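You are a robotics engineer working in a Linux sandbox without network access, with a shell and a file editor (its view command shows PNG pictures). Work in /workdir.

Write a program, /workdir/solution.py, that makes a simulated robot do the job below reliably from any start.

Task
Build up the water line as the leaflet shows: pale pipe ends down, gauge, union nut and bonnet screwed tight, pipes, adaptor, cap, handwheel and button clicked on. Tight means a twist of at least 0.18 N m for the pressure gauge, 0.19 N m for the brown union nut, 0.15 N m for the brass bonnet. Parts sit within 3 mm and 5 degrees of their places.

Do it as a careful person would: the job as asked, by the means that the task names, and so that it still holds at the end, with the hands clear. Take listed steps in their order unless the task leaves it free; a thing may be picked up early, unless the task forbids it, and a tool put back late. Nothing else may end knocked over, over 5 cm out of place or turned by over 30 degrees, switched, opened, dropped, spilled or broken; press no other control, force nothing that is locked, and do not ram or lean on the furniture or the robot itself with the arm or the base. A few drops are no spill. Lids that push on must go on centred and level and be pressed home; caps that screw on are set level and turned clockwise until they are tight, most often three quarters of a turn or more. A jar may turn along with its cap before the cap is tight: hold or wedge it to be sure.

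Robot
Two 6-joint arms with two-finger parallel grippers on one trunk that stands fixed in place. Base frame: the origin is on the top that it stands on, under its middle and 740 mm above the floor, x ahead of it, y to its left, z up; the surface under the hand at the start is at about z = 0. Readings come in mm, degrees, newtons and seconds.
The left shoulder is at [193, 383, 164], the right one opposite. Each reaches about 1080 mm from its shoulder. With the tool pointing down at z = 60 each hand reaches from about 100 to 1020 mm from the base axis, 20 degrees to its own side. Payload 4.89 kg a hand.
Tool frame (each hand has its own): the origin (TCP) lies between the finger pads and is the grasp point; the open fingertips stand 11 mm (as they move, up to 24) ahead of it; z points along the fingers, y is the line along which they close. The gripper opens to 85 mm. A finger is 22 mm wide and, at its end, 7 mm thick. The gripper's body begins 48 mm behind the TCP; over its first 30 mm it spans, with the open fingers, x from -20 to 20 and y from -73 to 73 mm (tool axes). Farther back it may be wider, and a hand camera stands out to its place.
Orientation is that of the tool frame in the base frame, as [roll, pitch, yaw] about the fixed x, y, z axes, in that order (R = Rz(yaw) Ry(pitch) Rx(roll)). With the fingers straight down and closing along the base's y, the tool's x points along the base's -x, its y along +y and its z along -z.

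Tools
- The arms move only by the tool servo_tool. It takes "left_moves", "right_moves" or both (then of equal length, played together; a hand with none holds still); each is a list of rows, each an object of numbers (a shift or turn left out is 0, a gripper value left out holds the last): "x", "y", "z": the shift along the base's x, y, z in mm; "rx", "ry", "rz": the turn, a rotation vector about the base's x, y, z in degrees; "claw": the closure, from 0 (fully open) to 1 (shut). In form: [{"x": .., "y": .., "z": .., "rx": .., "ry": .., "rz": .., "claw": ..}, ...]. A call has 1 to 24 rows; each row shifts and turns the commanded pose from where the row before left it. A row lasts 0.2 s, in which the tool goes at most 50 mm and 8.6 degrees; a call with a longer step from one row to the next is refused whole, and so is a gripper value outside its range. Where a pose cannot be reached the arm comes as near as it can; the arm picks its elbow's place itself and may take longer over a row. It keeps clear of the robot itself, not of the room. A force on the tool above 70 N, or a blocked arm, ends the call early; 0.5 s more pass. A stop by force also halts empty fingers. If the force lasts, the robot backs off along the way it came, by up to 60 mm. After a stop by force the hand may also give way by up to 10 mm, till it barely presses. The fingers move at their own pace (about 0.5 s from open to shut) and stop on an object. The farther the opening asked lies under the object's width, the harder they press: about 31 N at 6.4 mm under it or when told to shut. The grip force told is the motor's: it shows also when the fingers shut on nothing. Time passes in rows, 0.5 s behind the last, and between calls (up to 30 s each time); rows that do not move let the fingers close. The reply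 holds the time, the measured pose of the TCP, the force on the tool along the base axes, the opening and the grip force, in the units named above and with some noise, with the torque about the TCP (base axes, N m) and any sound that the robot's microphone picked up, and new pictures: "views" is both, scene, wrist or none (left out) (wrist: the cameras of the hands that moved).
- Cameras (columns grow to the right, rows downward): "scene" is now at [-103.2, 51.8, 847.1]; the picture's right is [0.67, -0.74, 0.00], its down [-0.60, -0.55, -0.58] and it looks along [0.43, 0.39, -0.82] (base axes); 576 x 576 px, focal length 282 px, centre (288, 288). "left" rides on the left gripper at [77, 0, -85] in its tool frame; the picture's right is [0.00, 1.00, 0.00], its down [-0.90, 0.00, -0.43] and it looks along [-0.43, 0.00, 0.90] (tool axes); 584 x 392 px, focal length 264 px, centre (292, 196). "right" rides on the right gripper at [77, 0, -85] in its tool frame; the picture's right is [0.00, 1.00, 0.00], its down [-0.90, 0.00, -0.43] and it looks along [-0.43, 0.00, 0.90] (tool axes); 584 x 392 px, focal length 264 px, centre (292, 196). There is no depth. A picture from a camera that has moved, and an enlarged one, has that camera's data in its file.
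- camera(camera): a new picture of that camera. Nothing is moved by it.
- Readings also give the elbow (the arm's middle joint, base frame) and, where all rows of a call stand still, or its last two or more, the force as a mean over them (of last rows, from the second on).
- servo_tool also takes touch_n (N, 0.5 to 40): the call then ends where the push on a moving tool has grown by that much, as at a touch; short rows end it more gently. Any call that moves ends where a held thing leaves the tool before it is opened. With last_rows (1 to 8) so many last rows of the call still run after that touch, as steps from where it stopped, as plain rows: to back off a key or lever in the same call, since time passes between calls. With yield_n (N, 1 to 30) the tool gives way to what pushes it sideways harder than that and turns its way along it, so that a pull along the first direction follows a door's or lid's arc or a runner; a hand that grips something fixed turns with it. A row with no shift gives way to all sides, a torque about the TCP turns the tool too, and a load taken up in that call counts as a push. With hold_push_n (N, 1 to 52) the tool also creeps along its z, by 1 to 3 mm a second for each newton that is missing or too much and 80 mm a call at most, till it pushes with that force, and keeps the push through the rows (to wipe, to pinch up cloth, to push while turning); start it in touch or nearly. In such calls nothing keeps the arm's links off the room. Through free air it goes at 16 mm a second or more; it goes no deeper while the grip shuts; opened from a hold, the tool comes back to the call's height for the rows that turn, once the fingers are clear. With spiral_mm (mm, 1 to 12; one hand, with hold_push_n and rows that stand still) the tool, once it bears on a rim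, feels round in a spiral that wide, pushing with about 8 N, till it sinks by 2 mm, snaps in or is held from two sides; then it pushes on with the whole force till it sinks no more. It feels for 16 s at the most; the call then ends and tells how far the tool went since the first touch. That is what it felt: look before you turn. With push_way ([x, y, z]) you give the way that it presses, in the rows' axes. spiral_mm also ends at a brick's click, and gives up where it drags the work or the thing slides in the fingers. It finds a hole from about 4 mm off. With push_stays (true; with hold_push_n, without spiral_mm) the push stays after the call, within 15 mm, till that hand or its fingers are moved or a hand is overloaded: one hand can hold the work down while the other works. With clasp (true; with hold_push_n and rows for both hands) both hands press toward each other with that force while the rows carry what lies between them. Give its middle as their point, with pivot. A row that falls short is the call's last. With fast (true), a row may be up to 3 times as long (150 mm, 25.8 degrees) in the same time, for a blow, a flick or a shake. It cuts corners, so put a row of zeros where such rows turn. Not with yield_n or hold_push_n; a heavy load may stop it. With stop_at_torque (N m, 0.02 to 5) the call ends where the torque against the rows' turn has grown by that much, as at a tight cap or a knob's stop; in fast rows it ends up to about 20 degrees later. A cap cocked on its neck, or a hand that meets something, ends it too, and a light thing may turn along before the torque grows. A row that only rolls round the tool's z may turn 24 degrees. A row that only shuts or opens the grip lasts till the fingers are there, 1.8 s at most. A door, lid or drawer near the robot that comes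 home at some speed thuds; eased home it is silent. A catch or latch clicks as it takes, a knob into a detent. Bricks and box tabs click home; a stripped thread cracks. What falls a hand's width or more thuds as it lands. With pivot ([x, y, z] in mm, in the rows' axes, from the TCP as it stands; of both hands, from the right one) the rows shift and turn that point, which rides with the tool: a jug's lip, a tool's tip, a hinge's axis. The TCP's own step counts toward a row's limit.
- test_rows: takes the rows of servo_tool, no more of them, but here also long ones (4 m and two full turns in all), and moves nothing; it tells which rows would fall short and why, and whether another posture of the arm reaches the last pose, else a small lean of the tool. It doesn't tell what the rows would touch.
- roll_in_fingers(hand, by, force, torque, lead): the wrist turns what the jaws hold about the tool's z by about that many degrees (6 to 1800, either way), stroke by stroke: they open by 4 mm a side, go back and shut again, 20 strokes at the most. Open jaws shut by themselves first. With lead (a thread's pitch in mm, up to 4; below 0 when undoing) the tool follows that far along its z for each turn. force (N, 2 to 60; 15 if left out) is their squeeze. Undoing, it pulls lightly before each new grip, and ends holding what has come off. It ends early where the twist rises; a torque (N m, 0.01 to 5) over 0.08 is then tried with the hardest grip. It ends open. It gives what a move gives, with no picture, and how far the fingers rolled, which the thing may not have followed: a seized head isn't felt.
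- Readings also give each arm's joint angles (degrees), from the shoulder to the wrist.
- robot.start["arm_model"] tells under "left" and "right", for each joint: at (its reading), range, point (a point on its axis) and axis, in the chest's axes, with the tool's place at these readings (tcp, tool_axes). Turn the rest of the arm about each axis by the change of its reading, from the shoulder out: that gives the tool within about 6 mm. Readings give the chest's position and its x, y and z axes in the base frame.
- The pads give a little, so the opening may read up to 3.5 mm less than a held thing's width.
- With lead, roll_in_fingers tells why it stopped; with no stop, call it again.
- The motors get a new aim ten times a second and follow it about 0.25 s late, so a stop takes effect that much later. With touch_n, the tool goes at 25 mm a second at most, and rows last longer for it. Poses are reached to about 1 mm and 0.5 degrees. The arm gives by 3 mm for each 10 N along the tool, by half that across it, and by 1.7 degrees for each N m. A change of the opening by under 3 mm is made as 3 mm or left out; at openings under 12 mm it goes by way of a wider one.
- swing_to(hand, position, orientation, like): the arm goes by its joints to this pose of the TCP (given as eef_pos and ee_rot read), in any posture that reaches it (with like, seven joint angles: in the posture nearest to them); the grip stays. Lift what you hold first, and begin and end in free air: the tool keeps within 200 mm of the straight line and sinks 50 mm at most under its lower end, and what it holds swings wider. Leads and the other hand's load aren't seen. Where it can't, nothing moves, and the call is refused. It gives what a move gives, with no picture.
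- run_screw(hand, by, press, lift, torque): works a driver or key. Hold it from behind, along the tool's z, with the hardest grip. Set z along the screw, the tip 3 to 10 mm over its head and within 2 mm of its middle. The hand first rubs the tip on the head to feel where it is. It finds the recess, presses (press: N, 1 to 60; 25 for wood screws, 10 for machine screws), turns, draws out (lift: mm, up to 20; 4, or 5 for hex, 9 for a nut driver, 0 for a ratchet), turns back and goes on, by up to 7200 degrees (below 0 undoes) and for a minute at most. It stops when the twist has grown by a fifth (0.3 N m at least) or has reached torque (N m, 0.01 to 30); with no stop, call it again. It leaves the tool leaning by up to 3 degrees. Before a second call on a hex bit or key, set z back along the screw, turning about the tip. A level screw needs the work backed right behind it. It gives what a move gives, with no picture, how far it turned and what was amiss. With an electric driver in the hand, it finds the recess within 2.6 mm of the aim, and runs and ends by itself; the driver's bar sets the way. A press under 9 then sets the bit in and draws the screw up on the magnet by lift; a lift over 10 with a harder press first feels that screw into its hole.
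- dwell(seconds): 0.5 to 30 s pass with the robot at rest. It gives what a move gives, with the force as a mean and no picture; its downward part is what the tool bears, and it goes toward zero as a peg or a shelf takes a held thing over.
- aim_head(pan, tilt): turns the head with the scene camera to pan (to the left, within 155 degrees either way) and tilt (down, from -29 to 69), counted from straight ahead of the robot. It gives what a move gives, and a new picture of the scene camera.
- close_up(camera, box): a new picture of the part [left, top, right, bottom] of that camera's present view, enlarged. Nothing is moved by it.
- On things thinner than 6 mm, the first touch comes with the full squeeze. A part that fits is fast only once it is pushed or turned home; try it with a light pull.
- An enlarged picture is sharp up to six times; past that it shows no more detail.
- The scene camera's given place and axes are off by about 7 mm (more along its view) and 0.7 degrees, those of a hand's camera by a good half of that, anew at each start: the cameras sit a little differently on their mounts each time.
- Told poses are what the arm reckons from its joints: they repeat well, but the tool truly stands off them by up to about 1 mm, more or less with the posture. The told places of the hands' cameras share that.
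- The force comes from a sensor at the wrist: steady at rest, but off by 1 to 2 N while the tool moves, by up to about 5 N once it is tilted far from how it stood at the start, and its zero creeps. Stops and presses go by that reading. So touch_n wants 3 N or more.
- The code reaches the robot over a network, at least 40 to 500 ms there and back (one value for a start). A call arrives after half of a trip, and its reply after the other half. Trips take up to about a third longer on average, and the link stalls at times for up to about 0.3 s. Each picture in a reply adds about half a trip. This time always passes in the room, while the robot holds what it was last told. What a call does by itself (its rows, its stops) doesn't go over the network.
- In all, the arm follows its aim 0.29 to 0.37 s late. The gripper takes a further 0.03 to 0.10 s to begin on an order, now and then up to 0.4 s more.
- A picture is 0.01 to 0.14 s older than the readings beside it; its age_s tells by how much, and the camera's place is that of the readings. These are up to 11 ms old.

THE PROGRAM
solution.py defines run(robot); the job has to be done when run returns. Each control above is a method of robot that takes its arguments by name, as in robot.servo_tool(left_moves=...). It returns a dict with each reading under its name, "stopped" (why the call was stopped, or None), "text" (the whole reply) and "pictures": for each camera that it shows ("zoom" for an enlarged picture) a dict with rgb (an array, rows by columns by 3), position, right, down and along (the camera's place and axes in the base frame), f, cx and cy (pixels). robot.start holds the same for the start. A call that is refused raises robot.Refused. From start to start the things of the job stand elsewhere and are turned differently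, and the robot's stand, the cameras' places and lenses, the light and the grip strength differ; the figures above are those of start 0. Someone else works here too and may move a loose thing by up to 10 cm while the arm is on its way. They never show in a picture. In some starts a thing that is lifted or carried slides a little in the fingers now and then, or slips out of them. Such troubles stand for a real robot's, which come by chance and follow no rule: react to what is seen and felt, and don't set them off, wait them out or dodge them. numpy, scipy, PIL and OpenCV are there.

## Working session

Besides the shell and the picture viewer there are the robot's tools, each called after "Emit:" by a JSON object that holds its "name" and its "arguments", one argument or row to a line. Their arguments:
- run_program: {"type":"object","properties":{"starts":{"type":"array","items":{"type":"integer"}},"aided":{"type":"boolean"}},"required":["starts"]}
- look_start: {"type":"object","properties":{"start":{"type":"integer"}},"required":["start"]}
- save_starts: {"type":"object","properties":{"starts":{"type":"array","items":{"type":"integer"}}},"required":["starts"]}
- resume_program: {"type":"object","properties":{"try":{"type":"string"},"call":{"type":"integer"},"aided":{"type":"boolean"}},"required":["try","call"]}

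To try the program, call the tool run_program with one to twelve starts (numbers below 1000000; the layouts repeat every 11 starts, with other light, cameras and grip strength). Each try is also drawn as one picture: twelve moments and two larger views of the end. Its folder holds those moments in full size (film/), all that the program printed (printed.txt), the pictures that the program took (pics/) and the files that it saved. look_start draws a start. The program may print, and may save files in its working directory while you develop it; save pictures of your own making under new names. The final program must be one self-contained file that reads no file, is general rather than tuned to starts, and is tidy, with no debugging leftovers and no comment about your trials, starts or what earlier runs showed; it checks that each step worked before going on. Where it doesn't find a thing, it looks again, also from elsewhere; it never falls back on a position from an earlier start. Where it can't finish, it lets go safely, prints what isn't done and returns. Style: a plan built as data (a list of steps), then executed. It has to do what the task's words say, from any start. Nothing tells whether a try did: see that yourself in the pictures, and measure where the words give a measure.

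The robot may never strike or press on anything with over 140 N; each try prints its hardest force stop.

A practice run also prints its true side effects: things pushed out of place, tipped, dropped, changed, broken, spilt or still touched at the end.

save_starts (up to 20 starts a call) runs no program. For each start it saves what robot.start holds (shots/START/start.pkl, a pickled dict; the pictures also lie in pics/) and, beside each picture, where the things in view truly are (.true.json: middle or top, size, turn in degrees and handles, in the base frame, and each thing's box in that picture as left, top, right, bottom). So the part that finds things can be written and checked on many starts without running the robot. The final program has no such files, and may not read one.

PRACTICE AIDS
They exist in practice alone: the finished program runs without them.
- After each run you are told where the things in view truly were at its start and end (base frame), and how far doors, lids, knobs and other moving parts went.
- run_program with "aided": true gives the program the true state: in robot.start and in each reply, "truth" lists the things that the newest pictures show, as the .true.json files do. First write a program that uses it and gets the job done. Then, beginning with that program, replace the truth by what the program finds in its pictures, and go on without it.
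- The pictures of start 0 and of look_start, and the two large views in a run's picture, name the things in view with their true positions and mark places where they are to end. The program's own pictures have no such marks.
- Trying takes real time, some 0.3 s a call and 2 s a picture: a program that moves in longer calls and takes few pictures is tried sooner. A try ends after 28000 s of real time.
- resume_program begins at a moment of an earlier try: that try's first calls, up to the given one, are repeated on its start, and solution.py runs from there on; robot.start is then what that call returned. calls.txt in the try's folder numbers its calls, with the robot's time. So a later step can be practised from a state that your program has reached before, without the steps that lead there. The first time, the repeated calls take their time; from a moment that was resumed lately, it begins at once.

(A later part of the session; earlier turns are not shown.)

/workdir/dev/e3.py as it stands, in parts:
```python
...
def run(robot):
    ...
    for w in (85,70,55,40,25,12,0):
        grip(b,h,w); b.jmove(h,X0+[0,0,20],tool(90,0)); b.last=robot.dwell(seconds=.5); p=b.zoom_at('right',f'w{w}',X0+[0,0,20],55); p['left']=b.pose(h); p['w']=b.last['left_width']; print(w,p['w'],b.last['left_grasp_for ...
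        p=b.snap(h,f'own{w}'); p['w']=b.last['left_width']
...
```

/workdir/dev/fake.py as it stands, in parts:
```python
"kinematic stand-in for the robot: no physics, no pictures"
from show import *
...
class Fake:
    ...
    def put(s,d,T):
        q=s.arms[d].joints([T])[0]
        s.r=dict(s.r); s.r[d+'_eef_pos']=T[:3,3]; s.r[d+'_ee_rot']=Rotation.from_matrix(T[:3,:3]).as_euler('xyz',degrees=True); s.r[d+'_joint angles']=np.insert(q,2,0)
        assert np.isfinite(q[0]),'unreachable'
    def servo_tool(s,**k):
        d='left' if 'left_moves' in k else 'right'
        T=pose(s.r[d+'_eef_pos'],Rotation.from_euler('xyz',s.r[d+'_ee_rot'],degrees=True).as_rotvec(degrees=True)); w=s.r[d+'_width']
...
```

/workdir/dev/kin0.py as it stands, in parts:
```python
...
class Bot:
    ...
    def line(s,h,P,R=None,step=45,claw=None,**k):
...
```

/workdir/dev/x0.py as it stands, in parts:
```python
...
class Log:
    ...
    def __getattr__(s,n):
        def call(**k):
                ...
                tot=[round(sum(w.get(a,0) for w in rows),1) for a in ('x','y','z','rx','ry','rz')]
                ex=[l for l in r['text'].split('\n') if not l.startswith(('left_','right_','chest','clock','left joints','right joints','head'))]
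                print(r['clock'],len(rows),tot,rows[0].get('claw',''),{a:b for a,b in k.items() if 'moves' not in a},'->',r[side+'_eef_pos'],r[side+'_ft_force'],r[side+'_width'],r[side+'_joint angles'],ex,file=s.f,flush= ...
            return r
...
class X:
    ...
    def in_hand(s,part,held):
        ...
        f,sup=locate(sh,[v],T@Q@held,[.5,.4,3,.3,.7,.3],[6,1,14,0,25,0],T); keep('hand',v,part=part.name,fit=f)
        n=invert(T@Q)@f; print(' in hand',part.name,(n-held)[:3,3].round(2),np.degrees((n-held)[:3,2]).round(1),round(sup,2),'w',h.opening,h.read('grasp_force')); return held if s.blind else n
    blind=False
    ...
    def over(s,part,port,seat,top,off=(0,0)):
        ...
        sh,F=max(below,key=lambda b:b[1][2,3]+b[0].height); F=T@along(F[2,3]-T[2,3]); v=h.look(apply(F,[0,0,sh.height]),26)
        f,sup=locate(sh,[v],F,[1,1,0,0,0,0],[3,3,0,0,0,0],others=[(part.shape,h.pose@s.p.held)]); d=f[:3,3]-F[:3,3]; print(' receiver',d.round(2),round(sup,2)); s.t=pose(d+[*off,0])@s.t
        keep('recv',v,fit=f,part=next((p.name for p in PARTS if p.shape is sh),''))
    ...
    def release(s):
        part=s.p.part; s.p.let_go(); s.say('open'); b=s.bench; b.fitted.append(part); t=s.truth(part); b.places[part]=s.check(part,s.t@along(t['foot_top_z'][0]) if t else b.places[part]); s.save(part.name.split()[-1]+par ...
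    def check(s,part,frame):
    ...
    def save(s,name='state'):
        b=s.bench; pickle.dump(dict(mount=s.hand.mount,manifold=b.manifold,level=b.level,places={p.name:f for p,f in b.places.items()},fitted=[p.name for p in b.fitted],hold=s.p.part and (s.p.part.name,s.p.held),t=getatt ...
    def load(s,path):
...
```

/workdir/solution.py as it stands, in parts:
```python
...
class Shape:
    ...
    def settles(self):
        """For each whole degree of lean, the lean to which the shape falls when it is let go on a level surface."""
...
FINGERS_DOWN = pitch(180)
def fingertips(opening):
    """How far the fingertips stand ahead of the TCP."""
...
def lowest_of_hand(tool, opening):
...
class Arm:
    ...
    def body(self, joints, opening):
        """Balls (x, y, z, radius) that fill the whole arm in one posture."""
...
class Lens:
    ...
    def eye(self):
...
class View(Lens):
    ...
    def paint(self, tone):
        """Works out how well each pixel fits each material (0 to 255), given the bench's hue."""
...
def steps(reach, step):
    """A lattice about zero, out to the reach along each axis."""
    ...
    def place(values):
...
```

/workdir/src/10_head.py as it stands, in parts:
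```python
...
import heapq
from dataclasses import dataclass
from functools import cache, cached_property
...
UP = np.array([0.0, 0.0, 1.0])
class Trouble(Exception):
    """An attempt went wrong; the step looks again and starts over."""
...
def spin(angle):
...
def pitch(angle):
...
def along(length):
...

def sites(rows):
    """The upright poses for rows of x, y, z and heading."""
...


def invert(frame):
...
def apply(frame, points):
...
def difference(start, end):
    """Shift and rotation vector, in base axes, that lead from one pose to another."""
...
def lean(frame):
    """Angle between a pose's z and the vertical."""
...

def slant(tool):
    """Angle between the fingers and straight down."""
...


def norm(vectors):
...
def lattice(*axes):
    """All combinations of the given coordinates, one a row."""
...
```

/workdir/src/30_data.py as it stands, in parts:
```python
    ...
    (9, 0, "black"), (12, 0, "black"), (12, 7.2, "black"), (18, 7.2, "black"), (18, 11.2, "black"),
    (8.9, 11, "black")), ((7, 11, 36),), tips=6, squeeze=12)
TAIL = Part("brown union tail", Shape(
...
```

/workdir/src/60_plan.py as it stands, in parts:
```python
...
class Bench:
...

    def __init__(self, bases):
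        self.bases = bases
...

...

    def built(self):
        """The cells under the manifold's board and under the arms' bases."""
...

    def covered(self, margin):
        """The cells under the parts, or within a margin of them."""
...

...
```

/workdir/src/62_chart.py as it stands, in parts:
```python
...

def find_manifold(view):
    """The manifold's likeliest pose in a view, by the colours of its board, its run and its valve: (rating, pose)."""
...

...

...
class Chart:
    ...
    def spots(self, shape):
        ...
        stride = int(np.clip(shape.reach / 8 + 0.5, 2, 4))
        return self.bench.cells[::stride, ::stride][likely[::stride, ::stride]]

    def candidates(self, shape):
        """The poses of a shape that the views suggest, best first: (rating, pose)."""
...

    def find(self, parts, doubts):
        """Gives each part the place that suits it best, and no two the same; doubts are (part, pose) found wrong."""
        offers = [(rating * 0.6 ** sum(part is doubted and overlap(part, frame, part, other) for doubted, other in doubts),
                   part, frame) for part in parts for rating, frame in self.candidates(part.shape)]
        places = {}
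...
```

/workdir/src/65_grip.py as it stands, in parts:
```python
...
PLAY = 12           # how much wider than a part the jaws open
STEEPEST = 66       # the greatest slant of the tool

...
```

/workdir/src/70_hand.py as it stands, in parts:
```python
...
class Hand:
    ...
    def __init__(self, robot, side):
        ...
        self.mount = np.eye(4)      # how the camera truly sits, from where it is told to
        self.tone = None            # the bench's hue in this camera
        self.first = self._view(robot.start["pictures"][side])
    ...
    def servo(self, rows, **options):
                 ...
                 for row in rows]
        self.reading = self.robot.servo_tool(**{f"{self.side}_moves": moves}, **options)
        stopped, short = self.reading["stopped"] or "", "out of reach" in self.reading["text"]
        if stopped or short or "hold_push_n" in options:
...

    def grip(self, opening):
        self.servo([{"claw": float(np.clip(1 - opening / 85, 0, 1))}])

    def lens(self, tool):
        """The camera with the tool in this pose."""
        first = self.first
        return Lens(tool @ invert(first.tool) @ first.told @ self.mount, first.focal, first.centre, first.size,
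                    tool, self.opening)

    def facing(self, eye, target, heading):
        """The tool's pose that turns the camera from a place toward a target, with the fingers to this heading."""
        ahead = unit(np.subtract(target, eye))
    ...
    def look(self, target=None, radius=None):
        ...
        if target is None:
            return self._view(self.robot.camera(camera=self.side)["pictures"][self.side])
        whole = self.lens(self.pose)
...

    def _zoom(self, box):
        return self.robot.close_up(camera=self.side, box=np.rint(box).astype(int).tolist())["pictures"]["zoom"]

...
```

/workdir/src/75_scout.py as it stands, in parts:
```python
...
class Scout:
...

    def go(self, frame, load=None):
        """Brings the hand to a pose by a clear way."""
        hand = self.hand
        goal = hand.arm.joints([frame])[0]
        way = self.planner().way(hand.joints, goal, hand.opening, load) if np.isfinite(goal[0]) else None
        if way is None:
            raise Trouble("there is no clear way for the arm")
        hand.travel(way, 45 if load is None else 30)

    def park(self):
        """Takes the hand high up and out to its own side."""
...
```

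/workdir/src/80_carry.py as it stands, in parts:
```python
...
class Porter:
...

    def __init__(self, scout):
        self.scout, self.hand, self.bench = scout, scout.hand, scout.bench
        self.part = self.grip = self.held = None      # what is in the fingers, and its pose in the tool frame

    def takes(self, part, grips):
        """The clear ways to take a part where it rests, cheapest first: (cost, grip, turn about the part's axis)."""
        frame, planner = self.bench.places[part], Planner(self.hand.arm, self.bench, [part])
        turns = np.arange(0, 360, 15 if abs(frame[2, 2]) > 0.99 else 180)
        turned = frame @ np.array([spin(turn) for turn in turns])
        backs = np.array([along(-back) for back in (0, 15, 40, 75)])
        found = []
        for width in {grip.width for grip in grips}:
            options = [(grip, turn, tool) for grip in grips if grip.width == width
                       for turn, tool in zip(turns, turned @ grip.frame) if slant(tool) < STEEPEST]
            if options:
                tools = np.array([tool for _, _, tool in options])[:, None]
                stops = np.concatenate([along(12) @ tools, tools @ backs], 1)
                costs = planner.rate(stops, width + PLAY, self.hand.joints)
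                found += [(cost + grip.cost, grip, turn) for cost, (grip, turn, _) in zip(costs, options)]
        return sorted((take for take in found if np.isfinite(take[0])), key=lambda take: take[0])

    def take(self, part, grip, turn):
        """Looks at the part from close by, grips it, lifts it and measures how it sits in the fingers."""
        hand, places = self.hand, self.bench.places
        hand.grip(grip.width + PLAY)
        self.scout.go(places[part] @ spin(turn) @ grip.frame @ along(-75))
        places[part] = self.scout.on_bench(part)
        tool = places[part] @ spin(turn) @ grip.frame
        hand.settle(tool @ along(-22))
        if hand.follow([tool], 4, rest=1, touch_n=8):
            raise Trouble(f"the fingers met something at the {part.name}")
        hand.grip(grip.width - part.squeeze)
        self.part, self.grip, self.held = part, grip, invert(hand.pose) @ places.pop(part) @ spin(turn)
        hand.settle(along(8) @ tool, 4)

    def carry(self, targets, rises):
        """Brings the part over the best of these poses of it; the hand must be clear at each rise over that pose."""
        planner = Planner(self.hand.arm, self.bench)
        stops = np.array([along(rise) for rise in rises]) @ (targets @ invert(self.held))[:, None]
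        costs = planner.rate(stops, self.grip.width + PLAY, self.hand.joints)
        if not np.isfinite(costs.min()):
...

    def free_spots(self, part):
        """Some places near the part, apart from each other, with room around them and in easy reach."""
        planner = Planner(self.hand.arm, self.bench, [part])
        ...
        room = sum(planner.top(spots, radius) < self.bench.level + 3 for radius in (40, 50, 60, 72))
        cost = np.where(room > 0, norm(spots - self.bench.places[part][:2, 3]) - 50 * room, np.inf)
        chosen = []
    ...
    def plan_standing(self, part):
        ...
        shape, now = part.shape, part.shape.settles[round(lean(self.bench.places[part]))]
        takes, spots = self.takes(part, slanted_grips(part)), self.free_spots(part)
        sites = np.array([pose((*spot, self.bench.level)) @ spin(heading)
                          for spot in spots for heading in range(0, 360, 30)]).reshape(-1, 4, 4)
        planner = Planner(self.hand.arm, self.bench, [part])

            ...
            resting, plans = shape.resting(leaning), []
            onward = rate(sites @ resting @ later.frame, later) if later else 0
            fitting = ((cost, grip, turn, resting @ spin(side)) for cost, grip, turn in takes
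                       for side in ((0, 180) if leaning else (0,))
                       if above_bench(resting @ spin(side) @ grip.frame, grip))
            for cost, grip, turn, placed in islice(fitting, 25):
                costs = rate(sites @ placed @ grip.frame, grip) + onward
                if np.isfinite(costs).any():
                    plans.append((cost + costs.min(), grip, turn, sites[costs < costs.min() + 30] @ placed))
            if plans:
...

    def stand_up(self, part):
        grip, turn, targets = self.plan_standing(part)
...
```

View /tmp/a.png

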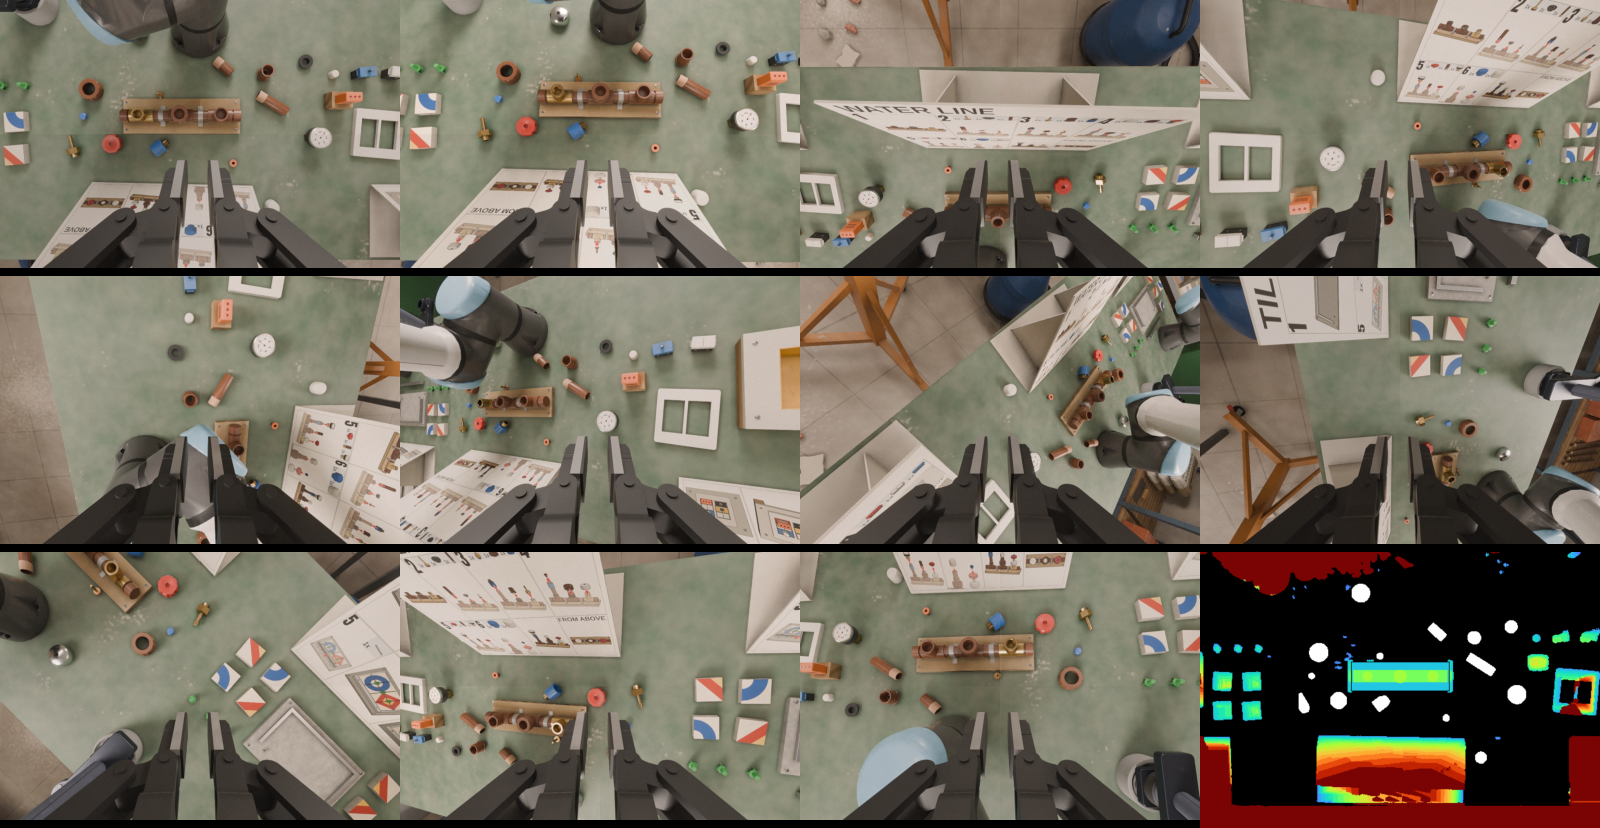

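```bash
cd /workdir && python3 - <<'E'
def sub(p,a,b,n=1):
    s=open(p).read(); assert a in s,(p,a); open(p,'w').write(s.replace(a,b) if n==0 else s.replace(a,b,n))
sub('src/10_head.py','''def sites(rows):''','''def about(centre, angle):
    """The turn about the upright line through a point."""
    return pose(centre) @ spin(angle) @ pose(-centre)


def sites(rows):''')
sub('src/10_head.py','''def slant(tool):''','''def spun_like(frame, other):
    """A pose, turned about its own z to lie as near as it can to another."""
    between = frame[:3, :3].T @ other[:3, :3]
    return frame @ spin(np.degrees(np.arctan2(between[1, 0] - between[0, 1], between[0, 0] + between[1, 1])))


def slant(tool):''')

# chart: shared search of rests
s=open('src/62_chart.py').read()
a=s.index('    def candidates'); b=s.index('    def find(self')
s=s[:a]+s[b:]
s=s.replace('for rating, frame in self.candidates(part.shape)]','\n                  for rating, frame in likely_rests(self.rate, part.shape, self.spots(part.shape), 5)]')
s=s.replace('''        return self.bench.cells[::stride, ::stride][likely[::stride, ::stride]]''','''        return self.bench.ground(self.bench.cells[::stride, ::stride][likely[::stride, ::stride]])''')
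s=s.replace('''def find_manifold''','''def likely_rests(rate, shape, spots, count):
    """For each way that a shape can rest, its best few poses near the spots, best first: (rating, pose)."""
    found = []
    for rest in shape.rests if len(spots) else ():
        resting, turn = shape.resting(rest), 30 * (0 < rest < 180)
        headings = np.arange(0, 360, turn or 360)
        rows = np.c_[np.repeat(spots, len(headings), 0), np.tile(headings, len(spots))]
        frames = sites(rows) @ resting
        ratings = np.concatenate([rate(shape, some, 3) for some in np.array_split(frames, len(rows) // 500 + 1)])
        for _ in range(count):
            best = ratings.argmax()
            ratings[norm(frames[:, :3, 3] - frames[best, :3, 3]) < 0.7 * shape.reach] = -1
            rating, row = climb(lambda frames: rate(shape, frames @ resting, 1.5), rows[best],
                                np.array([2.5, 2.5, 0, 0.3 * turn]))
            found.append((rating, sites([row])[0] @ resting))
    return sorted(found, key=lambda candidate: -candidate[0])


def find_manifold''')
open('src/62_chart.py','w').write(s)

s=open('src/60_plan.py').read()
a=s.index('    def built'); b=s.index('    def covered')
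s=s[:a]+'''    def on_board(self, places, margin=0):
        return (np.abs((places - self.manifold[:2, 3]) @ self.manifold[:2, :2]) < np.add(BOARD[:2], margin)).all(-1)

    def ground(self, places):
        """The points of the bench's top, or of the board's, at these places."""
        return np.c_[places, self.level + BOARD[2] * self.on_board(places)]

    def built(self):
        """The cells under the manifold's board and under the arms' bases."""
        return np.any([self.on_board(self.cells, 4)] + [norm(self.cells - base[:2]) < 88 for base in self.bases], 0)

    def solids(self, but):
        """The ports and the fitted parts, each as (shape, pose), but for one."""
        return [(port.shape, self.port(port)) for port in PORTS if port is not but] \\
            + [(part.shape, self.places[part]) for part in self.fitted if part is not but]

'''+s[b:]
open('src/60_plan.py','w').write(s)

sub('src/70_hand.py','''        self.reading = self.robot.servo_tool(**{f"{self.side}_moves": moves}, **options)
''','''        self.reading = self._call("servo_tool", **{f"{self.side}_moves": moves}, **options)
        self.snaps += any(line.startswith("heard") and "snap" in line for line in self.reading["text"].splitlines())
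''')
sub('src/70_hand.py','''        self.tone = None ''','''        self.snaps = 0              # in how many moves a snap was heard
        self.tone = None ''')
sub('src/70_hand.py','self.robot.camera(camera=self.side)','self._call("camera", camera=self.side)')
sub('src/70_hand.py','self.robot.close_up(camera=self.side,','self._call("close_up", camera=self.side,')
sub('src/70_hand.py','''    def _zoom(''','''    def _call(self, control, **arguments):
        try:
            return getattr(self.robot, control)(**arguments)
        except self.robot.Refused as refusal:
            raise Trouble(str(refusal)) from refusal

    def _zoom(''')
sub('src/70_hand.py','''    def grip(self, opening):
        self.servo([{"claw": float(np.clip(1 - opening / 85, 0, 1))}])
''','''    def grip(self, opening):
        self.servo([{"claw": float(np.clip(1 - opening / 85, 0, 1))}])

    def holds(self, width):
        """Whether the fingers press on something about so wide."""
        return self.read("grasp_force") > 2 and 0.55 * width < self.opening < width + 5

    def press(self, depth, force):
        """Goes straight down, slowly, till it presses with a force; tells whether it came to that."""
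        return self.follow([along(-depth) @ self.aim], 1.0, rest=1, touch_n=force)
''')
E
cat >> src/75_scout.py <<'E'

    def measure(self, part):
        """Measures a part from close by, near where the chart has it, and corrects the chart."""
        bench, shape, charted = self.bench, part.shape, self.bench.places[part]
        middle = apply(charted, shape.middle)
        view = self.hand.look(middle, shape.reach + 16)
        if middle[2] > bench.level + 52:
            frame, support = locate(shape, [view], charted, [1, 1, 2, 2, 2, 0], [3, 3, 0, 0, 0, 0], others=bench.solids(part))
        else:
            view.paint(self.hand.tone)
            spots = middle[:2] + steps([12, 12], 3)
            likely = likely_rests(view.likeness, shape, np.c_[spots, np.full(len(spots), bench.ground([middle[:2]])[0, 2])], 1)
            fits = []
            for rating, guess in likely:
                if rating >= 0.6 * likely[0][0]:
                    lies = 0 < round(lean(guess)) < 180
                    frame, support = locate(shape, [view], guess, [5, 5, 0, 0, 0, 8 * lies], [3, 3, 0, 0, 0, 5 * lies])
                    fits.append((support + rating + 0.06 * (abs(lean(frame) - lean(charted)) < 10), rating, frame, support))
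            _, rating, frame, support = max(fits, key=lambda fit: fit[0])
            support *= rating > 0.2
        if support < 0.5:
            self.doubts.append((part, charted))
            raise Trouble(f"the {part.name} is not where it was")
        bench.places[part] = spun_like(frame, charted) if abs(frame[2, 2]) > 0.9 else frame

    def in_hand(self, part, held):
        """How a part truly sits in the fingers, in which it may have slid or swung from where it was gripped."""
        hand, shape, tool = self.hand, part.shape, self.hand.pose
        view = hand.look(apply(tool @ held, shape.middle), shape.reach + 12)
        squashed = tool @ np.diag([1, hand.opening / part.bands[0][2] if part.soft else 1, 1, 1])
        centred, sideways = pose((0, -apply(held, shape.middle)[1], 0)) @ held, abs(tool[2, 0])
        frame, support = locate(shape, [view], squashed @ centred, [0.5 + 2.5 * sideways, 0.4, 3, 0.3, 0.7, 0.3],
                                [6 + 8 * sideways, 1, 14, 0, 25, 0], tool)
        if support < 0.45:
            raise Trouble(f"the {part.name} can't be made out in the fingers")
        frame = invert(squashed) @ frame
        return pose(frame[:3, 3], Rotation.from_matrix(frame[:3, :3]).as_rotvec(degrees=True))

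    def receiver(self, guide, held):
        """Where the top of a port or of a fitted part truly stands, seen past a held (shape, pose)."""
        bench = self.bench
        model, frame = (guide, bench.port(guide)) if guide in PORTS else (guide.shape, bench.places[guide])
        view = self.hand.look(apply(frame, guide.shape.height * UP), 28)
        found, support = locate(model, [view], frame, [1, 1, 0, 0, 0, 0], [3, 3, 0, 0, 0, 0], others=[held] + bench.solids(guide))
        return (found if support > 0.5 else frame)[:2, 3]

    def on_line(self, part, guess, doubt, headings=(90, -90, 120, -120, 60, -60, 0, 30, -30, 150, -150)):
        """A part's pose on the line, from two sides, and the share of its edges found; doubt is in mm and degrees."""
        middle, views = apply(guess, part.shape.middle), []
        for slope, headings in ((30, (0, 30, -30, 60, -60, 150, -150)), (60, headings)):
            if self.visit(middle, slope, 190, headings):
                views.append(self.hand.look(middle, part.shape.reach + 6 + doubt))
        if not views:
            raise Trouble(f"the {part.name} can't be looked at")
        return locate(part.shape, views, guess, [1, 1, 4, 2, 2, 0], [2, 2, doubt, doubt, doubt, 0], others=self.bench.solids(part))
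E
python3 - <<'E'
def sub(p,a,b,n=1):
    s=open(p).read(); assert a in s,(p,a); open(p,'w').write(s.replace(a,b) if n==0 else s.replace(a,b,n))
sub('src/30_data.py','''to shut

''','''to shut
    soft: bool = False    # whether the grip squashes it

''')
sub('src/30_data.py','squeeze=12)','squeeze=12, soft=True)')
s=open('src/80_carry.py').read()
a=s.index('    def __init__'); b=s.index('    def free_spots')
s=s[:a]+'''    def __init__(self, scout):
        self.scout, self.bench = scout, scout.bench
        self.part = self.grip = self.held = None      # what is in the fingers, and its pose in the tool frame

    @property
    def hand(self):
        return self.scout.hand

    @property
    def frame(self):
        """The pose of the held part."""
        return self.hand.pose @ self.held

    def takes(self, part, grips, turns=None):
        """The clear ways to take a part where it rests, cheapest first: (cost, grip, turn about the part's axis)."""
        frame, planner = self.bench.places[part], self.scout.planner([part])
        turns = np.arange(0, 360, 15 if abs(frame[2, 2]) > 0.9 else 180) if turns is None else turns
        turned = frame @ np.array([spin(turn) for turn in turns])
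        backs = np.array([along(-back) for back in (0, 15, 40, STANDOFF)])
        found = []
        for width in {grip.width for grip in grips}:
            options = [(grip, turn, tool) for grip in grips if grip.width == width
                       for turn, tool in zip(turns, turned @ grip.frame) if slant(tool) < STEEPEST]
            if options:
                tools = np.array([tool for _, _, tool in options])[:, None]
                stops = np.concatenate([along(12) @ tools, tools @ backs], 1)
                costs = planner.rate(stops, width + PLAY, self.hand.joints)
                found += [(cost + grip.cost, grip, turn) for cost, (grip, turn, _) in zip(costs, options)]
        return sorted((take for take in found if np.isfinite(take[0])), key=lambda take: take[0])

    def take(self, part, grip, turn):
        """Looks at the part from close by and grips it; doesn't if that look shows that the grip won't do."""
        hand, places = self.hand, self.bench.places
        planned = places[part] @ spin(turn) @ grip.frame
        self.scout.go(planned @ along(-STANDOFF), opening=grip.width + PLAY)
        self.scout.measure(part)
        tool = places[part] @ spin(turn) @ grip.frame
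        if norm(difference(planned, tool)[3:]) > 15 or not self.takes(part, [grip], [turn]):
            return False
        hand.settle(tool @ along(10 - STANDOFF))
        if hand.follow([tool], 5, rest=1, touch_n=7):
            raise Trouble(f"the fingers met something at the {part.name}")
        hand.grip(grip.width - part.squeeze)
        if not hand.holds(grip.width):
            raise Trouble(f"the fingers missed the {part.name}")
        self.part, self.grip, self.held = part, grip, invert(hand.pose) @ places.pop(part) @ spin(turn)
        return True

    def lift(self):
        """Lifts what is held straight up, as far as is clear."""
        hand, rises = self.hand, np.arange(10, 61, 10)
        tools = np.array([along(rise) @ hand.aim for rise in rises])
        clear = self.scout.planner().clear(hand.arm.joints(tools), hand.opening, 2)
        hand.follow([tools[0]], 4)
        hand.settle(tools[max(0, np.cumprod(clear).sum() - 1)], 12)

    def carry(self, targets, rises):
        """Brings the part over the best of these poses of it; the hand must be clear at each rise over that pose."""
        def rate(targets):
            stops = np.array([along(rise) for rise in rises]) @ (targets @ invert(self.held))[:, None]
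            costs = self.scout.planner().rate(stops, self.grip.width + PLAY, self.hand.joints)
            if not np.isfinite(costs.min()):
                raise Trouble(f"there is no room for the hand with the {self.part.name}")
            return targets[costs.argmin()]

        self.lift()
        for _ in range(3):
            target, expected = rate(targets), self.held
            self.scout.go(along(rises[-1]) @ target @ invert(self.held), apply(self.held, self.part.shape.skin(6)))
            self.held = self.scout.in_hand(self.part, self.held)
            change = difference(expected, self.held)
            if norm(change[:3]) < 4 and norm(change[3:]) < 3:
                return target
        raise Trouble(f"the {self.part.name} doesn't stay put in the fingers")

    def let_go(self):
        """Opens the fingers and draws them back."""
        self.bench.places[self.part] = self.frame
        self.hand.grip(self.grip.width + PLAY)
        self.part = None
        self.hand.follow([self.hand.aim @ along(-50)], 12, rest=1)

    def set_down(self, target):
        """Lowers the held part to a pose on the bench, till it touches, and lets go."""
        hand, part = self.hand, self.part
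        hand.settle(along(25) @ target @ invert(self.held), 15)
        hand.follow([along(4) @ target @ invert(self.held)], 4, touch_n=4) or hand.press(10, 3)
        if self.frame[2, 3] > target[2, 3] + 5:
            raise Trouble(f"the {part.name} met something over its spot")
        self.let_go()
        heading = np.degrees(np.arctan2(target[1, 2], target[0, 2]))
        site = sites([[*apply(target, part.shape.middle)[:2], self.bench.level, heading]])[0]
        self.bench.places[part] = site @ part.shape.resting(part.shape.settles[round(lean(target))])

    def put_away(self):
        """Lays what is held on a free spot, however it sits in the fingers."""
        hand, part = self.hand, self.part
        self.lift()
        load, start = apply(self.held, part.shape.skin(6)), hand.pose
        lowest = min(lowest_of_hand(start, self.grip.width + PLAY), apply(start, load)[:, 2].min())
        shifts = [[*spot, self.bench.level - lowest, heading]
                  for spot in self.free_spots(part, start[:2, 3]) for heading in range(0, 360, 30)]
        tools = sites(np.reshape(shifts, (-1, 4))) @ pose(-start[:3, 3] * [1, 1, 0]) @ start
        stops = np.stack([along(4) @ tools, tools @ along(-50), along(50) @ tools], 1)
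        costs = self.scout.planner().rate(stops, self.grip.width + PLAY, hand.joints)
        if not np.isfinite(costs).any():
            raise Trouble(f"there is no spot for the {part.name}")
        self.scout.go(stops[costs.argmin(), -1], load)
        hand.follow([along(-10) @ tools[costs.argmin()]], 3, touch_n=3)
        self.let_go()

'''+s[b:]
s=s.replace('def free_spots(self, part):','def free_spots(self, part, near):').replace('"""Some places near the part, apart','"""Some places for a part near another, apart')
s=s.replace('Planner(self.hand.arm, self.bench, [part])','self.scout.planner([part])')
s=s.replace('norm(spots - self.bench.places[part][:2, 3])','norm(spots - near)')
s=s.replace('self.free_spots(part)\n','self.free_spots(part, self.bench.places[part][:2, 3])\n')
s=s.replace('''        sites = np.array([pose((*spot, self.bench.level)) @ spin(heading)
                          for spot in spots for heading in range(0, 360, 30)]).reshape(-1, 4, 4)
''','''        stands = sites(np.reshape([[*spot, self.bench.level, heading] for spot in spots for heading in range(0, 360, 30)], (-1, 4)))
''').replace('rate(sites @','rate(stands @').replace('sites[costs <','stands[costs <').replace('along(-75)','along(-STANDOFF)').replace('resting @ spin(side)) for cost','resting @ spin(side)) for cost').replace('turn, placed in','turn, stood in').replace('@ placed','@ stood')
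a=s.index('    def stand_up')
s=s[:a]+'''    def fetch(self, part):
        """Takes a part in its fitting grip; where it can't be, it is first stood up on a free spot."""
        for _ in range(8):
            takes = self.takes(part, [fitting_grip(part)]) if lean(self.bench.places[part]) < 20 else []
            if takes and self.take(part, *takes[0][1:]):
                return
            if not takes:
                grip, turn, targets = self.plan_standing(part)
                if self.take(part, grip, turn):
                    self.set_down(self.carry(targets, (1, 40)))
        raise Trouble(f"the {part.name} can't be stood up")
'''
open('src/80_carry.py','w').write(s)
sub('src/65_grip.py','STEEPEST =','STANDOFF = 75       # from how far the hand looks at a part before it goes in to grip\nSTEEPEST =')
sub('src/75_scout.py','''    def go(self, frame, load=None):
        """Brings the hand to a pose by a clear way."""
        hand = self.hand
        goal = hand.arm.joints([frame])[0]
        way = self.planner().way(hand.joints, goal, hand.opening, load) if np.isfinite(goal[0]) else None
        if way is None:
            raise Trouble("there is no clear way for the arm")
        hand.travel(way, 45 if load is None else 30)
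''','''    def go(self, frame, load=None, opening=None):
        """Brings the hand to a pose by a clear way; the fingers go to an opening at the end where that is safer."""
        hand = self.hand
        if opening is not None and opening < hand.opening:
            hand.grip(opening)
        goal = hand.arm.joints([frame])[0]
        way = self.planner().way(hand.joints, goal, hand.opening, load) if np.isfinite(goal[0]) else None
        if way is None:
            raise Trouble("there is no clear way for the arm")
        hand.travel(way, 45 if load is None else 30)
        if opening is not None and opening > hand.opening + 1:
            hand.grip(opening)
''')
E
cat > src/85_fit.py <<'E'
# ---------------------------------------------------------------- fitting

class Fitter:
    """Carries out the steps of the plan."""

    ATTEMPTS = 8
    SPARE_TWIST = 1.8      # how many times the asked twist a thread is given

    def __init__(self, scout):
        self.scout, self.bench, self.porter = scout, scout.bench, Porter(scout)
        self.snaps = 0

    @property
    def hand(self):
        return self.scout.hand

    @property
    def height(self):
        """How high the held part is over the bench."""
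        return self.porter.frame[2, 3] - self.bench.level

    def seat(self, step):
        return self.bench.port(step.port) @ along(step.seat)

    def do(self, step):
        for _ in range(self.ATTEMPTS):
            try:
                if step.part not in self.bench.places:
                    raise Trouble(f"the {step.part.name} is not to be seen")
                if step.joint == "screw" and self.entered(step, self.bench.places[step.part]):
                    self.regrip(step)
                else:
                    self.bring(step)
                getattr(self, step.joint)(step)
                return self.check(step)
            except Trouble as trouble:
                print(f"{step.part.name}: {trouble}; looking again")
                self.recover(step)
        raise Trouble(f"the {step.part.name} would not go on")

    def entered(self, step, frame):
        """Whether a part in this pose has gone into its joint."""
        local = invert(self.bench.port(step.port)) @ frame
        return norm(local[:2, 3]) < 4 and lean(local) < 8 and step.seat - 6 < local[2, 3] < step.meets + 2

    def bring(self, step):
        """Fetches the part, lines it up by sight and lowers it into its joint, feeling for the way where it catches."""
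        hand, porter, level = self.hand, self.porter, self.bench.level
        porter.fetch(step.part)
        guide = step.guides[0]
        top = guide.shape.height + (self.bench.places[guide][2, 3] - level if guide in PARTS else 0)
        port = self.bench.port(step.port)
        turns = np.arange(0, 360, 15)
        if step.joint == "screw":
            turns = max(self.stretches(step, self.seat(step) @ invert(porter.held)), key=len)
        target = porter.carry(np.array([port @ spin(turn) for turn in turns]), (step.seat, top + 60))
        axes = [self.scout.receiver(guide, (step.part.shape, porter.frame)) for guide in step.guides]
        entry, end = (pose((*(axis - port[:2, 3]), 0)) @ target @ invert(porter.held) for axis in (axes[0], axes[-1]))
        self.snaps = hand.snaps
        if hand.follow([along(top + 6) @ entry], 5, rest=1, touch_n=5):
            raise Trouble(f"the {step.part.name} met something over its place")
        hand.aim = hand.pose
        way = [(top + 3, entry), (min(top, step.meets + 12), entry), (min(top, step.meets + 5), end), (step.meets - 5, end)]
        hand.follow([along(height) @ tool for height, tool in way], 1.0, rest=1, touch_n=4)
        for _ in range(3):
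            if self.height < step.meets + 2:
                return
            hand.servo([np.zeros(6)] * 2, hold_push_n=6, spiral_mm=3)
            hand.follow([along(0.5) @ hand.aim], rest=1)
            if self.height > step.meets:
                hand.press(self.height - step.meets + 4, 5)
        raise Trouble(f"the {step.part.name} doesn't find its way in")

    def set(self, step):
        if self.height > step.seat + 1:
            self.hand.press(self.height - step.seat + 3, 9)
        self.porter.let_go()

    def click(self, step):
        """Pushes the part till it snaps; if the grip is too weak for that, the fingertips press on its top."""
        hand, part = self.hand, step.part
        if hand.snaps == self.snaps:
            hand.press(self.height - step.seat + 9, 22)
        held = self.porter.held
        self.porter.let_go()
        if hand.snaps == self.snaps:
            corners = part.shape.corners
            opening = max(0, 2 * corners[corners[:, 1] > part.shape.height - 0.7, 0].max() - 10)
            above = along(part.shape.height + fingertips(opening) + 8) @ FINGERS_DOWN
            tool = spun_like(pose((*(hand.pose @ held)[:2, 3], self.bench.level + step.meets)) @ above, hand.pose)
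            hand.grip(opening)
            hand.settle(tool, 12)
            hand.press(step.meets - step.seat + 24, 34)
            hand.settle(along(40) @ tool, 12)

    def screw(self, step):
        """Turns the part till it is tight; what it screws onto is held for the last of it, if that might turn along."""
        thread = 360 * (step.meets - step.seat) / step.lead
        if step.steadied is None:
            return self.wind(step, 1.6 * thread, self.SPARE_TWIST * step.twist)
        self.wind(step, 1.1 * thread)
        with self.steadying(step):
            self.regrip(step)
            self.wind(step, 0.7 * thread, self.SPARE_TWIST * step.twist)

    def stretches(self, step, tool, without=()):
        """The stretches of turn about the port's axis, from this pose, over which the open hand stays clear."""
        angles, centre = np.arange(-360, 361, 15), self.bench.port(step.port)[:3, 3]
        joints = self.hand.arm.joints([about(centre, angle) @ tool for angle in angles])
        clear = self.scout.planner([step.part]).clear(joints, step.part.bands[0][2] + PLAY, 4)
        return np.split(angles[clear], 1 + np.flatnonzero((np.diff(angles[clear]) > 15) | (np.abs(np.diff(joints[clear, 5])) > 40)))

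    def regrip(self, step):
        """Grips a part that is on its thread, where the hand has most room to turn it."""
        part, grip = step.part, fitting_grip(step.part)
        self.bench.places[part] = pose(self.bench.places[part][:3, 3])
        turns = max(self.stretches(step, self.bench.places[part] @ grip.frame), key=len)
        takes = self.porter.takes(part, [grip], turns) if len(turns) else []
        if not takes or not self.porter.take(part, *takes[0][1:]):
            raise Trouble(f"there is no room to turn the {part.name}")

    def wind(self, step, limit, twist=None):
        """Turns the held part clockwise, stroke by stroke, up to a twist (or till it is snug), and lets go."""
        hand, porter = self.hand, self.porter
        centre, sunk = porter.frame[:3, 3], along(step.seat - self.height)
        room = next((turns for turns in self.stretches(step, sunk @ hand.pose) if 0 in turns), [0])
        low = max(room[0], min(0, room[-1] - 120), -120)
        high = min(room[-1], low + 120)
        if high - low < 30:
            raise Trouble(f"there is no room to turn the {step.part.name}")
        at, turned, snug_at, idle = 0.0, 0.0, -np.inf, np.r_[hand.read("ft_force"), hand.read("moment")]

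        def turn(angle, lead, **options):
            angles = np.linspace(0, angle, int(abs(angle) / 8.2) + 2)[1:]
            before = hand.pose
            stopped = hand.follow([along(lead * part / 360) @ about(centre, part) @ hand.aim for part in angles], rest=1, **options)
            return difference(before, hand.pose)[5], stopped

        while turned < limit:
            if at < low + 4:
                hand.grip(porter.grip.width + PLAY)
                at += turn(high - at, 0)[0]
                idle = np.r_[hand.read("ft_force"), hand.read("moment")]
                hand.grip(0)
            gentle = turned < snug_at + 24
            angle, stopped = turn(-3, step.lead) if gentle else turn(low - at, step.lead, stop_at_torque=0.1)
            at, turned = at + angle, turned - min(angle, -1)
            load = np.r_[hand.read("ft_force"), hand.read("moment")] - idle
            if gentle and load[5] > (twist or 0.07):
                break
            if stopped or load[5] > 0.05:
                snug_at = turned
            elif angle < -40:
                centre[:2] += np.linalg.solve(np.eye(2) - spin(angle)[:2, :2], 0.1 * load[:2])
                hand.aim = hand.pose
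        porter.let_go()
        if twist and turned >= limit:
            raise Trouble(f"the {step.part.name} doesn't get tight")

    def holding_pose(self, step):
        """Where the other hand can hold the steadied part from the side and leave the working hand room to turn."""
        scout, bench, part = self.scout, self.bench, step.steadied
        holder, (low, high, width), parked = scout.other, part.bands[0], bench.idle
        column = [other for other, frame in bench.places.items() if norm(frame[:2, 3] - self.seat(step)[:2, 3]) < 6]
        middle = pose(apply(bench.places[part], (0.6 * low + 0.4 * high) * UP))
        tools = np.array([middle @ spin(heading) @ FINGERS_DOWN @ pitch(angle)
                          for heading, angle in lattice(np.arange(0, 360, 10), [-75, -67, -60, 60, 67, 75])])
        bench.idle = self.hand.arm.body(self.hand.joints, self.hand.opening)
        stops = tools[:, None] @ np.array([along(-back) for back in (0, 30, 60, 90)])
        costs = Planner(holder.arm, bench, column).rate(stops, width + 2 * PLAY, holder.joints)
        options, turning = [], self.seat(step) @ fitting_grip(step.part).frame
        for index in np.argsort(costs)[:min(30, np.isfinite(costs).sum())]:
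            bench.idle = holder.arm.body(holder.arm.joints(tools[[index]])[0], width)
            room = max(map(len, self.stretches(step, turning)))
            options += [(costs[index] - 10 * min(room, 8), index)] * (room > 3)
        bench.idle = parked
        if not options:
            raise Trouble(f"there is no room to hold the {part.name}")
        return tools[min(options)[1]]

    @contextmanager
    def steadying(self, step):
        """Has the other hand hold the steadied part meanwhile."""
        scout, holder, width = self.scout, self.scout.other, step.steadied.bands[0][2]
        scout.park()
        tool = self.holding_pose(step)
        scout.change_hands()
        try:
            scout.go(tool @ along(-90), opening=width + 2 * PLAY)
            if holder.follow([tool], 5, rest=1, touch_n=7):
                raise Trouble(f"the fingers met something at the {step.steadied.name}")
            idle = holder.read("ft_force")
            for opening in (width + 5, width + 2, width - 1, 0):
                holder.grip(opening)
                holder.follow([pose(0.2 * (holder.read("ft_force") - idle)) @ holder.aim], rest=1)
            if not holder.holds(width):
                raise Trouble(f"the fingers missed the {step.steadied.name}")
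            scout.change_hands()
            yield
        finally:
            if self.hand is not holder:
                self.free_hand(step)
                scout.park()
                scout.change_hands()
            if norm(holder.pose[:3, 3] - tool[:3, 3]) < 100:
                holder.grip(width + 2 * PLAY)
                holder.follow([tool @ along(-90)], 12, rest=1)
            scout.park()
            scout.change_hands()

    def check(self, step):
        """Looks whether the part sits in its place."""
        seat = self.seat(step)
        frame, support = self.scout.on_line(step.part, seat, 6)
        miss = apply(invert(seat), frame[:3, 3])
        if support < 0.45 or norm(miss) > 2.8 or lean(frame) > 4.5:
            raise Trouble(f"the {step.part.name} doesn't sit in its place")
        self.bench.places[step.part] = seat
        self.bench.fitted.append(step.part)

    def free_hand(self, step):
        """Lets go of what is held, in its joint or else on a free spot, and draws the hand back from where it is."""
        hand, porter = self.hand, self.porter
        hand.aim = hand.pose
        hand.servo([np.zeros(6)])
        if porter.part is not None and self.entered(step, porter.frame) and step.joint != "set":
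            porter.let_go()
        elif porter.part is not None and hand.holds(porter.grip.width):
            porter.put_away()
        else:
            porter.part = None
            self.scout.back_off()

    def recover(self, step):
        """Frees the hand and finds the part again, on the line or on the bench."""
        scout, bench, part = self.scout, self.bench, step.part
        last = self.porter.frame if self.porter.part is not None else bench.places.get(part)
        self.free_hand(step)
        last = bench.places.get(part, last)
        if last is not None and norm(last[:2, 3] - self.seat(step)[:2, 3]) < 25:
            bench.places[part] = along(10) @ self.seat(step)
            frame, support = scout.on_line(part, along(8) @ self.seat(step), 14)
            if support > 0.55:
                bench.places[part] = frame
                return
        scout.chart(scout.survey(11, None if last is None else last[:3, 3] * [1, 1, 0]))
E
cat > src/90_plan.py <<'E'
# ---------------------------------------------------------------- the plan

@dataclass(frozen=True)
class Step:
    part: Part
    joint: str            # "set", "click" or "screw"
    port: Port
    guides: tuple         # what it is lined up with, as it comes down
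    meets: float          # the part's height over the bench where its joint begins to resist
    seat: float           # and where it is home
    lead: float = 0       # of a thread
    twist: float = 0      # that counts as tight, in N m
    steadied: Part = None


PLAN = (
    Step(JUMPER, "set", VALVE, (VALVE,), meets=54.0, seat=54.0),
    Step(GASKET, "set", UNION, (UNION,), meets=66.0, seat=63.3),
    Step(LONG_PIPE, "click", TEE, (TEE,), meets=53.5, seat=52.3),
    Step(BONNET, "screw", VALVE, (JUMPER, VALVE), meets=66.3, seat=61.3, lead=1.8, twist=0.15),
    Step(TAIL, "set", UNION, (GASKET,), meets=72.0, seat=69.2),
    Step(ADAPTOR, "click", TEE, (LONG_PIPE,), meets=121.0, seat=119.0),
    Step(DOME, "set", VALVE, (BONNET,), meets=64.0, seat=64.0),
    Step(NUT, "screw", UNION, (TAIL,), meets=67.9, seat=60.5, lead=2.5, twist=0.19),
    Step(STRAINER, "set", TEE, (ADAPTOR,), meets=152.0, seat=150.0),
    Step(GAUGE, "screw", TEE, (STRAINER,), meets=159.2, seat=153.2, lead=2.1, twist=0.18, steadied=ADAPTOR),
    Step(HANDWHEEL, "click", VALVE, (BONNET,), meets=106.0, seat=104.2),
    Step(SHORT_PIPE, "click", UNION, (TAIL,), meets=87.5, seat=86.2),
    Step(BUTTON, "click", VALVE, (HANDWHEEL,), meets=123.0, seat=122.0),
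    Step(CAP, "click", UNION, (SHORT_PIPE,), meets=121.5, seat=120.2),
)


def run(robot):
    scout = Scout(robot)
    fitter, step = Fitter(scout), PLAN[0]
    try:
        scout.begin()
        for step in PLAN:
            fitter.do(step)
    except Trouble as trouble:
        print(f"Stopped: {trouble}.")
    for action in (lambda: fitter.free_hand(step), scout.park):
        try:
            action()
        except Trouble as trouble:
            print(f"The hand may not be clear: {trouble}.")
    left = [step.part.name for step in PLAN if step.part not in scout.bench.fitted]
    print(f"Not done: {', '.join(left)}." if left else "The water line is built.")
E
python3 - <<'E'
def sub(p,a,b,n=1):
    s=open(p).read(); assert a in s,(p,a); open(p,'w').write(s.replace(a,b) if n==0 else s.replace(a,b,n))
sub('/workdir/src/10_head.py','from dataclasses','from contextlib import contextmanager\nfrom dataclasses')
sub('/workdir/src/75_scout.py','''    def park(self):''','''    def back_off(self):
        """Draws the empty hand back along its fingers till it is clear of everything."""
        hand = self.hand
        tools = hand.pose @ np.array([along(-back) for back in range(0, 100, 15)])
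        joints = hand.arm.joints(tools)
        clear = self.planner().clear(joints, hand.opening, 6, under=30) | ~np.isfinite(np.roll(joints[:, 0], -1))
        if not clear[0]:
            hand.grip(hand.opening + 6)
            hand.follow([tools[clear.argmax() or -1]], 12, rest=1)

    def park(self):''')
E
cat > dev/d0.py <<'E'
# ---- development wrapper: logs, keeps pictures, compares with the truth
import pickle,time,traceback,os
np.set_printoptions(suppress=True,precision=2,linewidth=200)
LOG=open('log.txt','w'); SHOTS=[]; CUR={}
def say(*a): print(f"{CUR.get('clock',0):.0f}",*a,file=LOG,flush=True)
def dump(v,**k): return dict(rgb=v.rgb,told=v.told,frame=v.frame,focal=v.focal,centre=v.centre,tool=v.tool,opening=v.opening,**k)
class Log:
    def __init__(s,r): s.r=r; s.start=r.start; s.Refused=r.Refused; s.f=open('moves.txt','w'); s.n=0
    def __getattr__(s,n):
        def call(**k):
            r=getattr(s.r,n)(**k); s.n+=1; CUR['clock']=r.get('clock',CUR.get('clock',0)); CUR['call']=s.n
            if 'truth' in r: CUR['truth']=r['truth']
            if n=='servo_tool':
                side='left' if 'left_moves' in k else 'right'; rows=k[side+'_moves']
                tot=[round(sum(w.get(a,0) for w in rows),1) for a in ('x','y','z','rx','ry','rz')]
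                ex=[l for l in r['text'].split('\n') if l and not l.startswith(('left_','right_','chest','clock','left joints','right joints','head','stops so far'))]
                ex=[l for l in ex if 'as much as was asked' not in l]
                p=CUR.get('porter'); P=''
                if p and p.part is not None and p.hand.side==side:
                    T=pose(r[side+'_eef_pos'],Rotation.from_euler('xyz',r[side+'_ee_rot'],degrees=True).as_rotvec(degrees=True)); P=(invert(p.bench.manifold)@T@p.held)[:3,3].round(1)
                print(s.n,r['clock'],side[0],len(rows),tot,round(85*(1-rows[0]['claw']),1) if 'claw' in rows[0] else '',{a:b for a,b in k.items() if 'moves' not in a} or '','->',r[side+'_eef_pos'],'P',P,'F',r[side+'_ft_force'],'M',r[side+'_moment'][2],'w',r[side+'_width'],r[side+'_grasp_force'],'STOP' if r['stopped'] else '',ex or '',file=s.f,flush=True)
                if ex and any(w in ' '.join(ex) for w in('leant','thud','crack','left the','blocked','above 70','reach')): say('  !!',s.n,ex)
            return r
        return call
_locate=locate
def locate(model,views,guess,*a,**k):
    f,sup=_locate(model,views,guess,*a,**k); who=sys._getframe(1).f_code.co_name
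    if who in('measure','in_hand','receiver','on_line'):
        part=next((p.name for p in PARTS if p.shape is model),'port'); c=apply(f,model.middle); t=next((t for t in CUR.get('truth',[]) if t['name']==part),None)
        d=c-apply(guess,model.middle)
        if who=='in_hand': d=d@views[0].tool[:3,:3]
        say(' ',who,part,'sup %.2f'%sup,'d',d.round(1),'lean %.1f'%lean(f),*(('| err',(c-t['centre']).round(0)[:2],'foot',t['foot_top_z'][0],'tilt',t['tilt']) if t else ()))
        for v in views: SHOTS.append(dump(v,tag=who,part=part,fit=f,guess=guess,sup=sup,clock=CUR['clock']))
    return f,sup
import sys
def wrap(cls,name,before=None,after=None):
    old=getattr(cls,name)
    def new(s,*a,**k):
        if before: before(s,*a,**k)
        r=old(s,*a,**k)
        if after: after(s,r,*a,**k)
        return r
    setattr(cls,name,new)
def state(sc): 
    b=sc.bench
    return dict(side=sc.hand.side,tone=sc.hand.tone,mount=sc.hand.mount,manifold=b.manifold,level=b.level,others=b.others,idle=b.idle,joints=sc.hand.joints,places={p.name:f for p,f in b.places.items()},fitted=[p.name for p in b.fitted],call=CUR['call'],start={k:v for k,v in CUR['start'].items() if k!='pictures'})
STATES=[]
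def before_do(s,step):
    CUR['porter']=s.porter; say('STEP',step.part.name,'call',CUR['call']); STATES.append(state(s.scout))
wrap(Fitter,'do',before_do)
def rec(s,step): say('TROUBLE',repr(sys.exc_info()[1]),'call',CUR['call'],[f.name for f in traceback.extract_tb(sys.exc_info()[2]) if f.name!='new']); STATES.append(state(s.scout))
wrap(Fitter,'recover',rec)
wrap(Porter,'take',after=lambda s,r,part,grip,turn:say('  take',r,'slant %.0f'%slant(s.hand.pose),'w',s.hand.opening,s.hand.read('grasp_force')))
wrap(Fitter,'bring',after=lambda s,r,step:say('  in at %.1f (meets %.1f)'%(s.height,step.meets),'snaps',s.hand.snaps-s.snaps))
wrap(Fitter,'click',after=lambda s,r,step:say('  snaps',s.hand.snaps-s.snaps))
SURV=[]
def charted(s,r,views):
    b=s.bench; say(' chart',{p.name.split()[-1]:(*apply(f,p.shape.middle)[:2].round().astype(int).tolist(),round(lean(f))) for p,f in b.places.items() if p not in b.fitted},'missing',[p.name for p in PARTS if p not in b.places])
    n=len(SURV); SURV.append(0); pickle.dump(dict(state(s),shots=[dict(dump(v,side=s.hand.side,tag=''),rgb=cv2.imencode('.jpg',v.rgb,[1,97,cv2.IMWRITE_JPEG_SAMPLING_FACTOR,cv2.IMWRITE_JPEG_SAMPLING_FACTOR_444])[1]) for v in views]),open(f'survey{n}.pkl','wb'))
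wrap(Scout,'chart',after=charted)
_run=run
def run(robot):
    CUR['start']=robot.start; t=time.process_time()
    try: _run(Log(robot))
    finally:
        for d in SHOTS: d['rgb']=cv2.imencode('.jpg',d['rgb'],[1,95,cv2.IMWRITE_JPEG_SAMPLING_FACTOR,cv2.IMWRITE_JPEG_SAMPLING_FACTOR_444])[1]
        pickle.dump(SHOTS,open('shots.pkl','wb')); pickle.dump(STATES,open('states.pkl','wb')); say('cpu',round(time.process_time()-t))
E
dev/build.sh dev/d0.py; python3 -m pyflakes solution.py 2>&1 | head
```

```text
python3.13: No module named pyflakes
```

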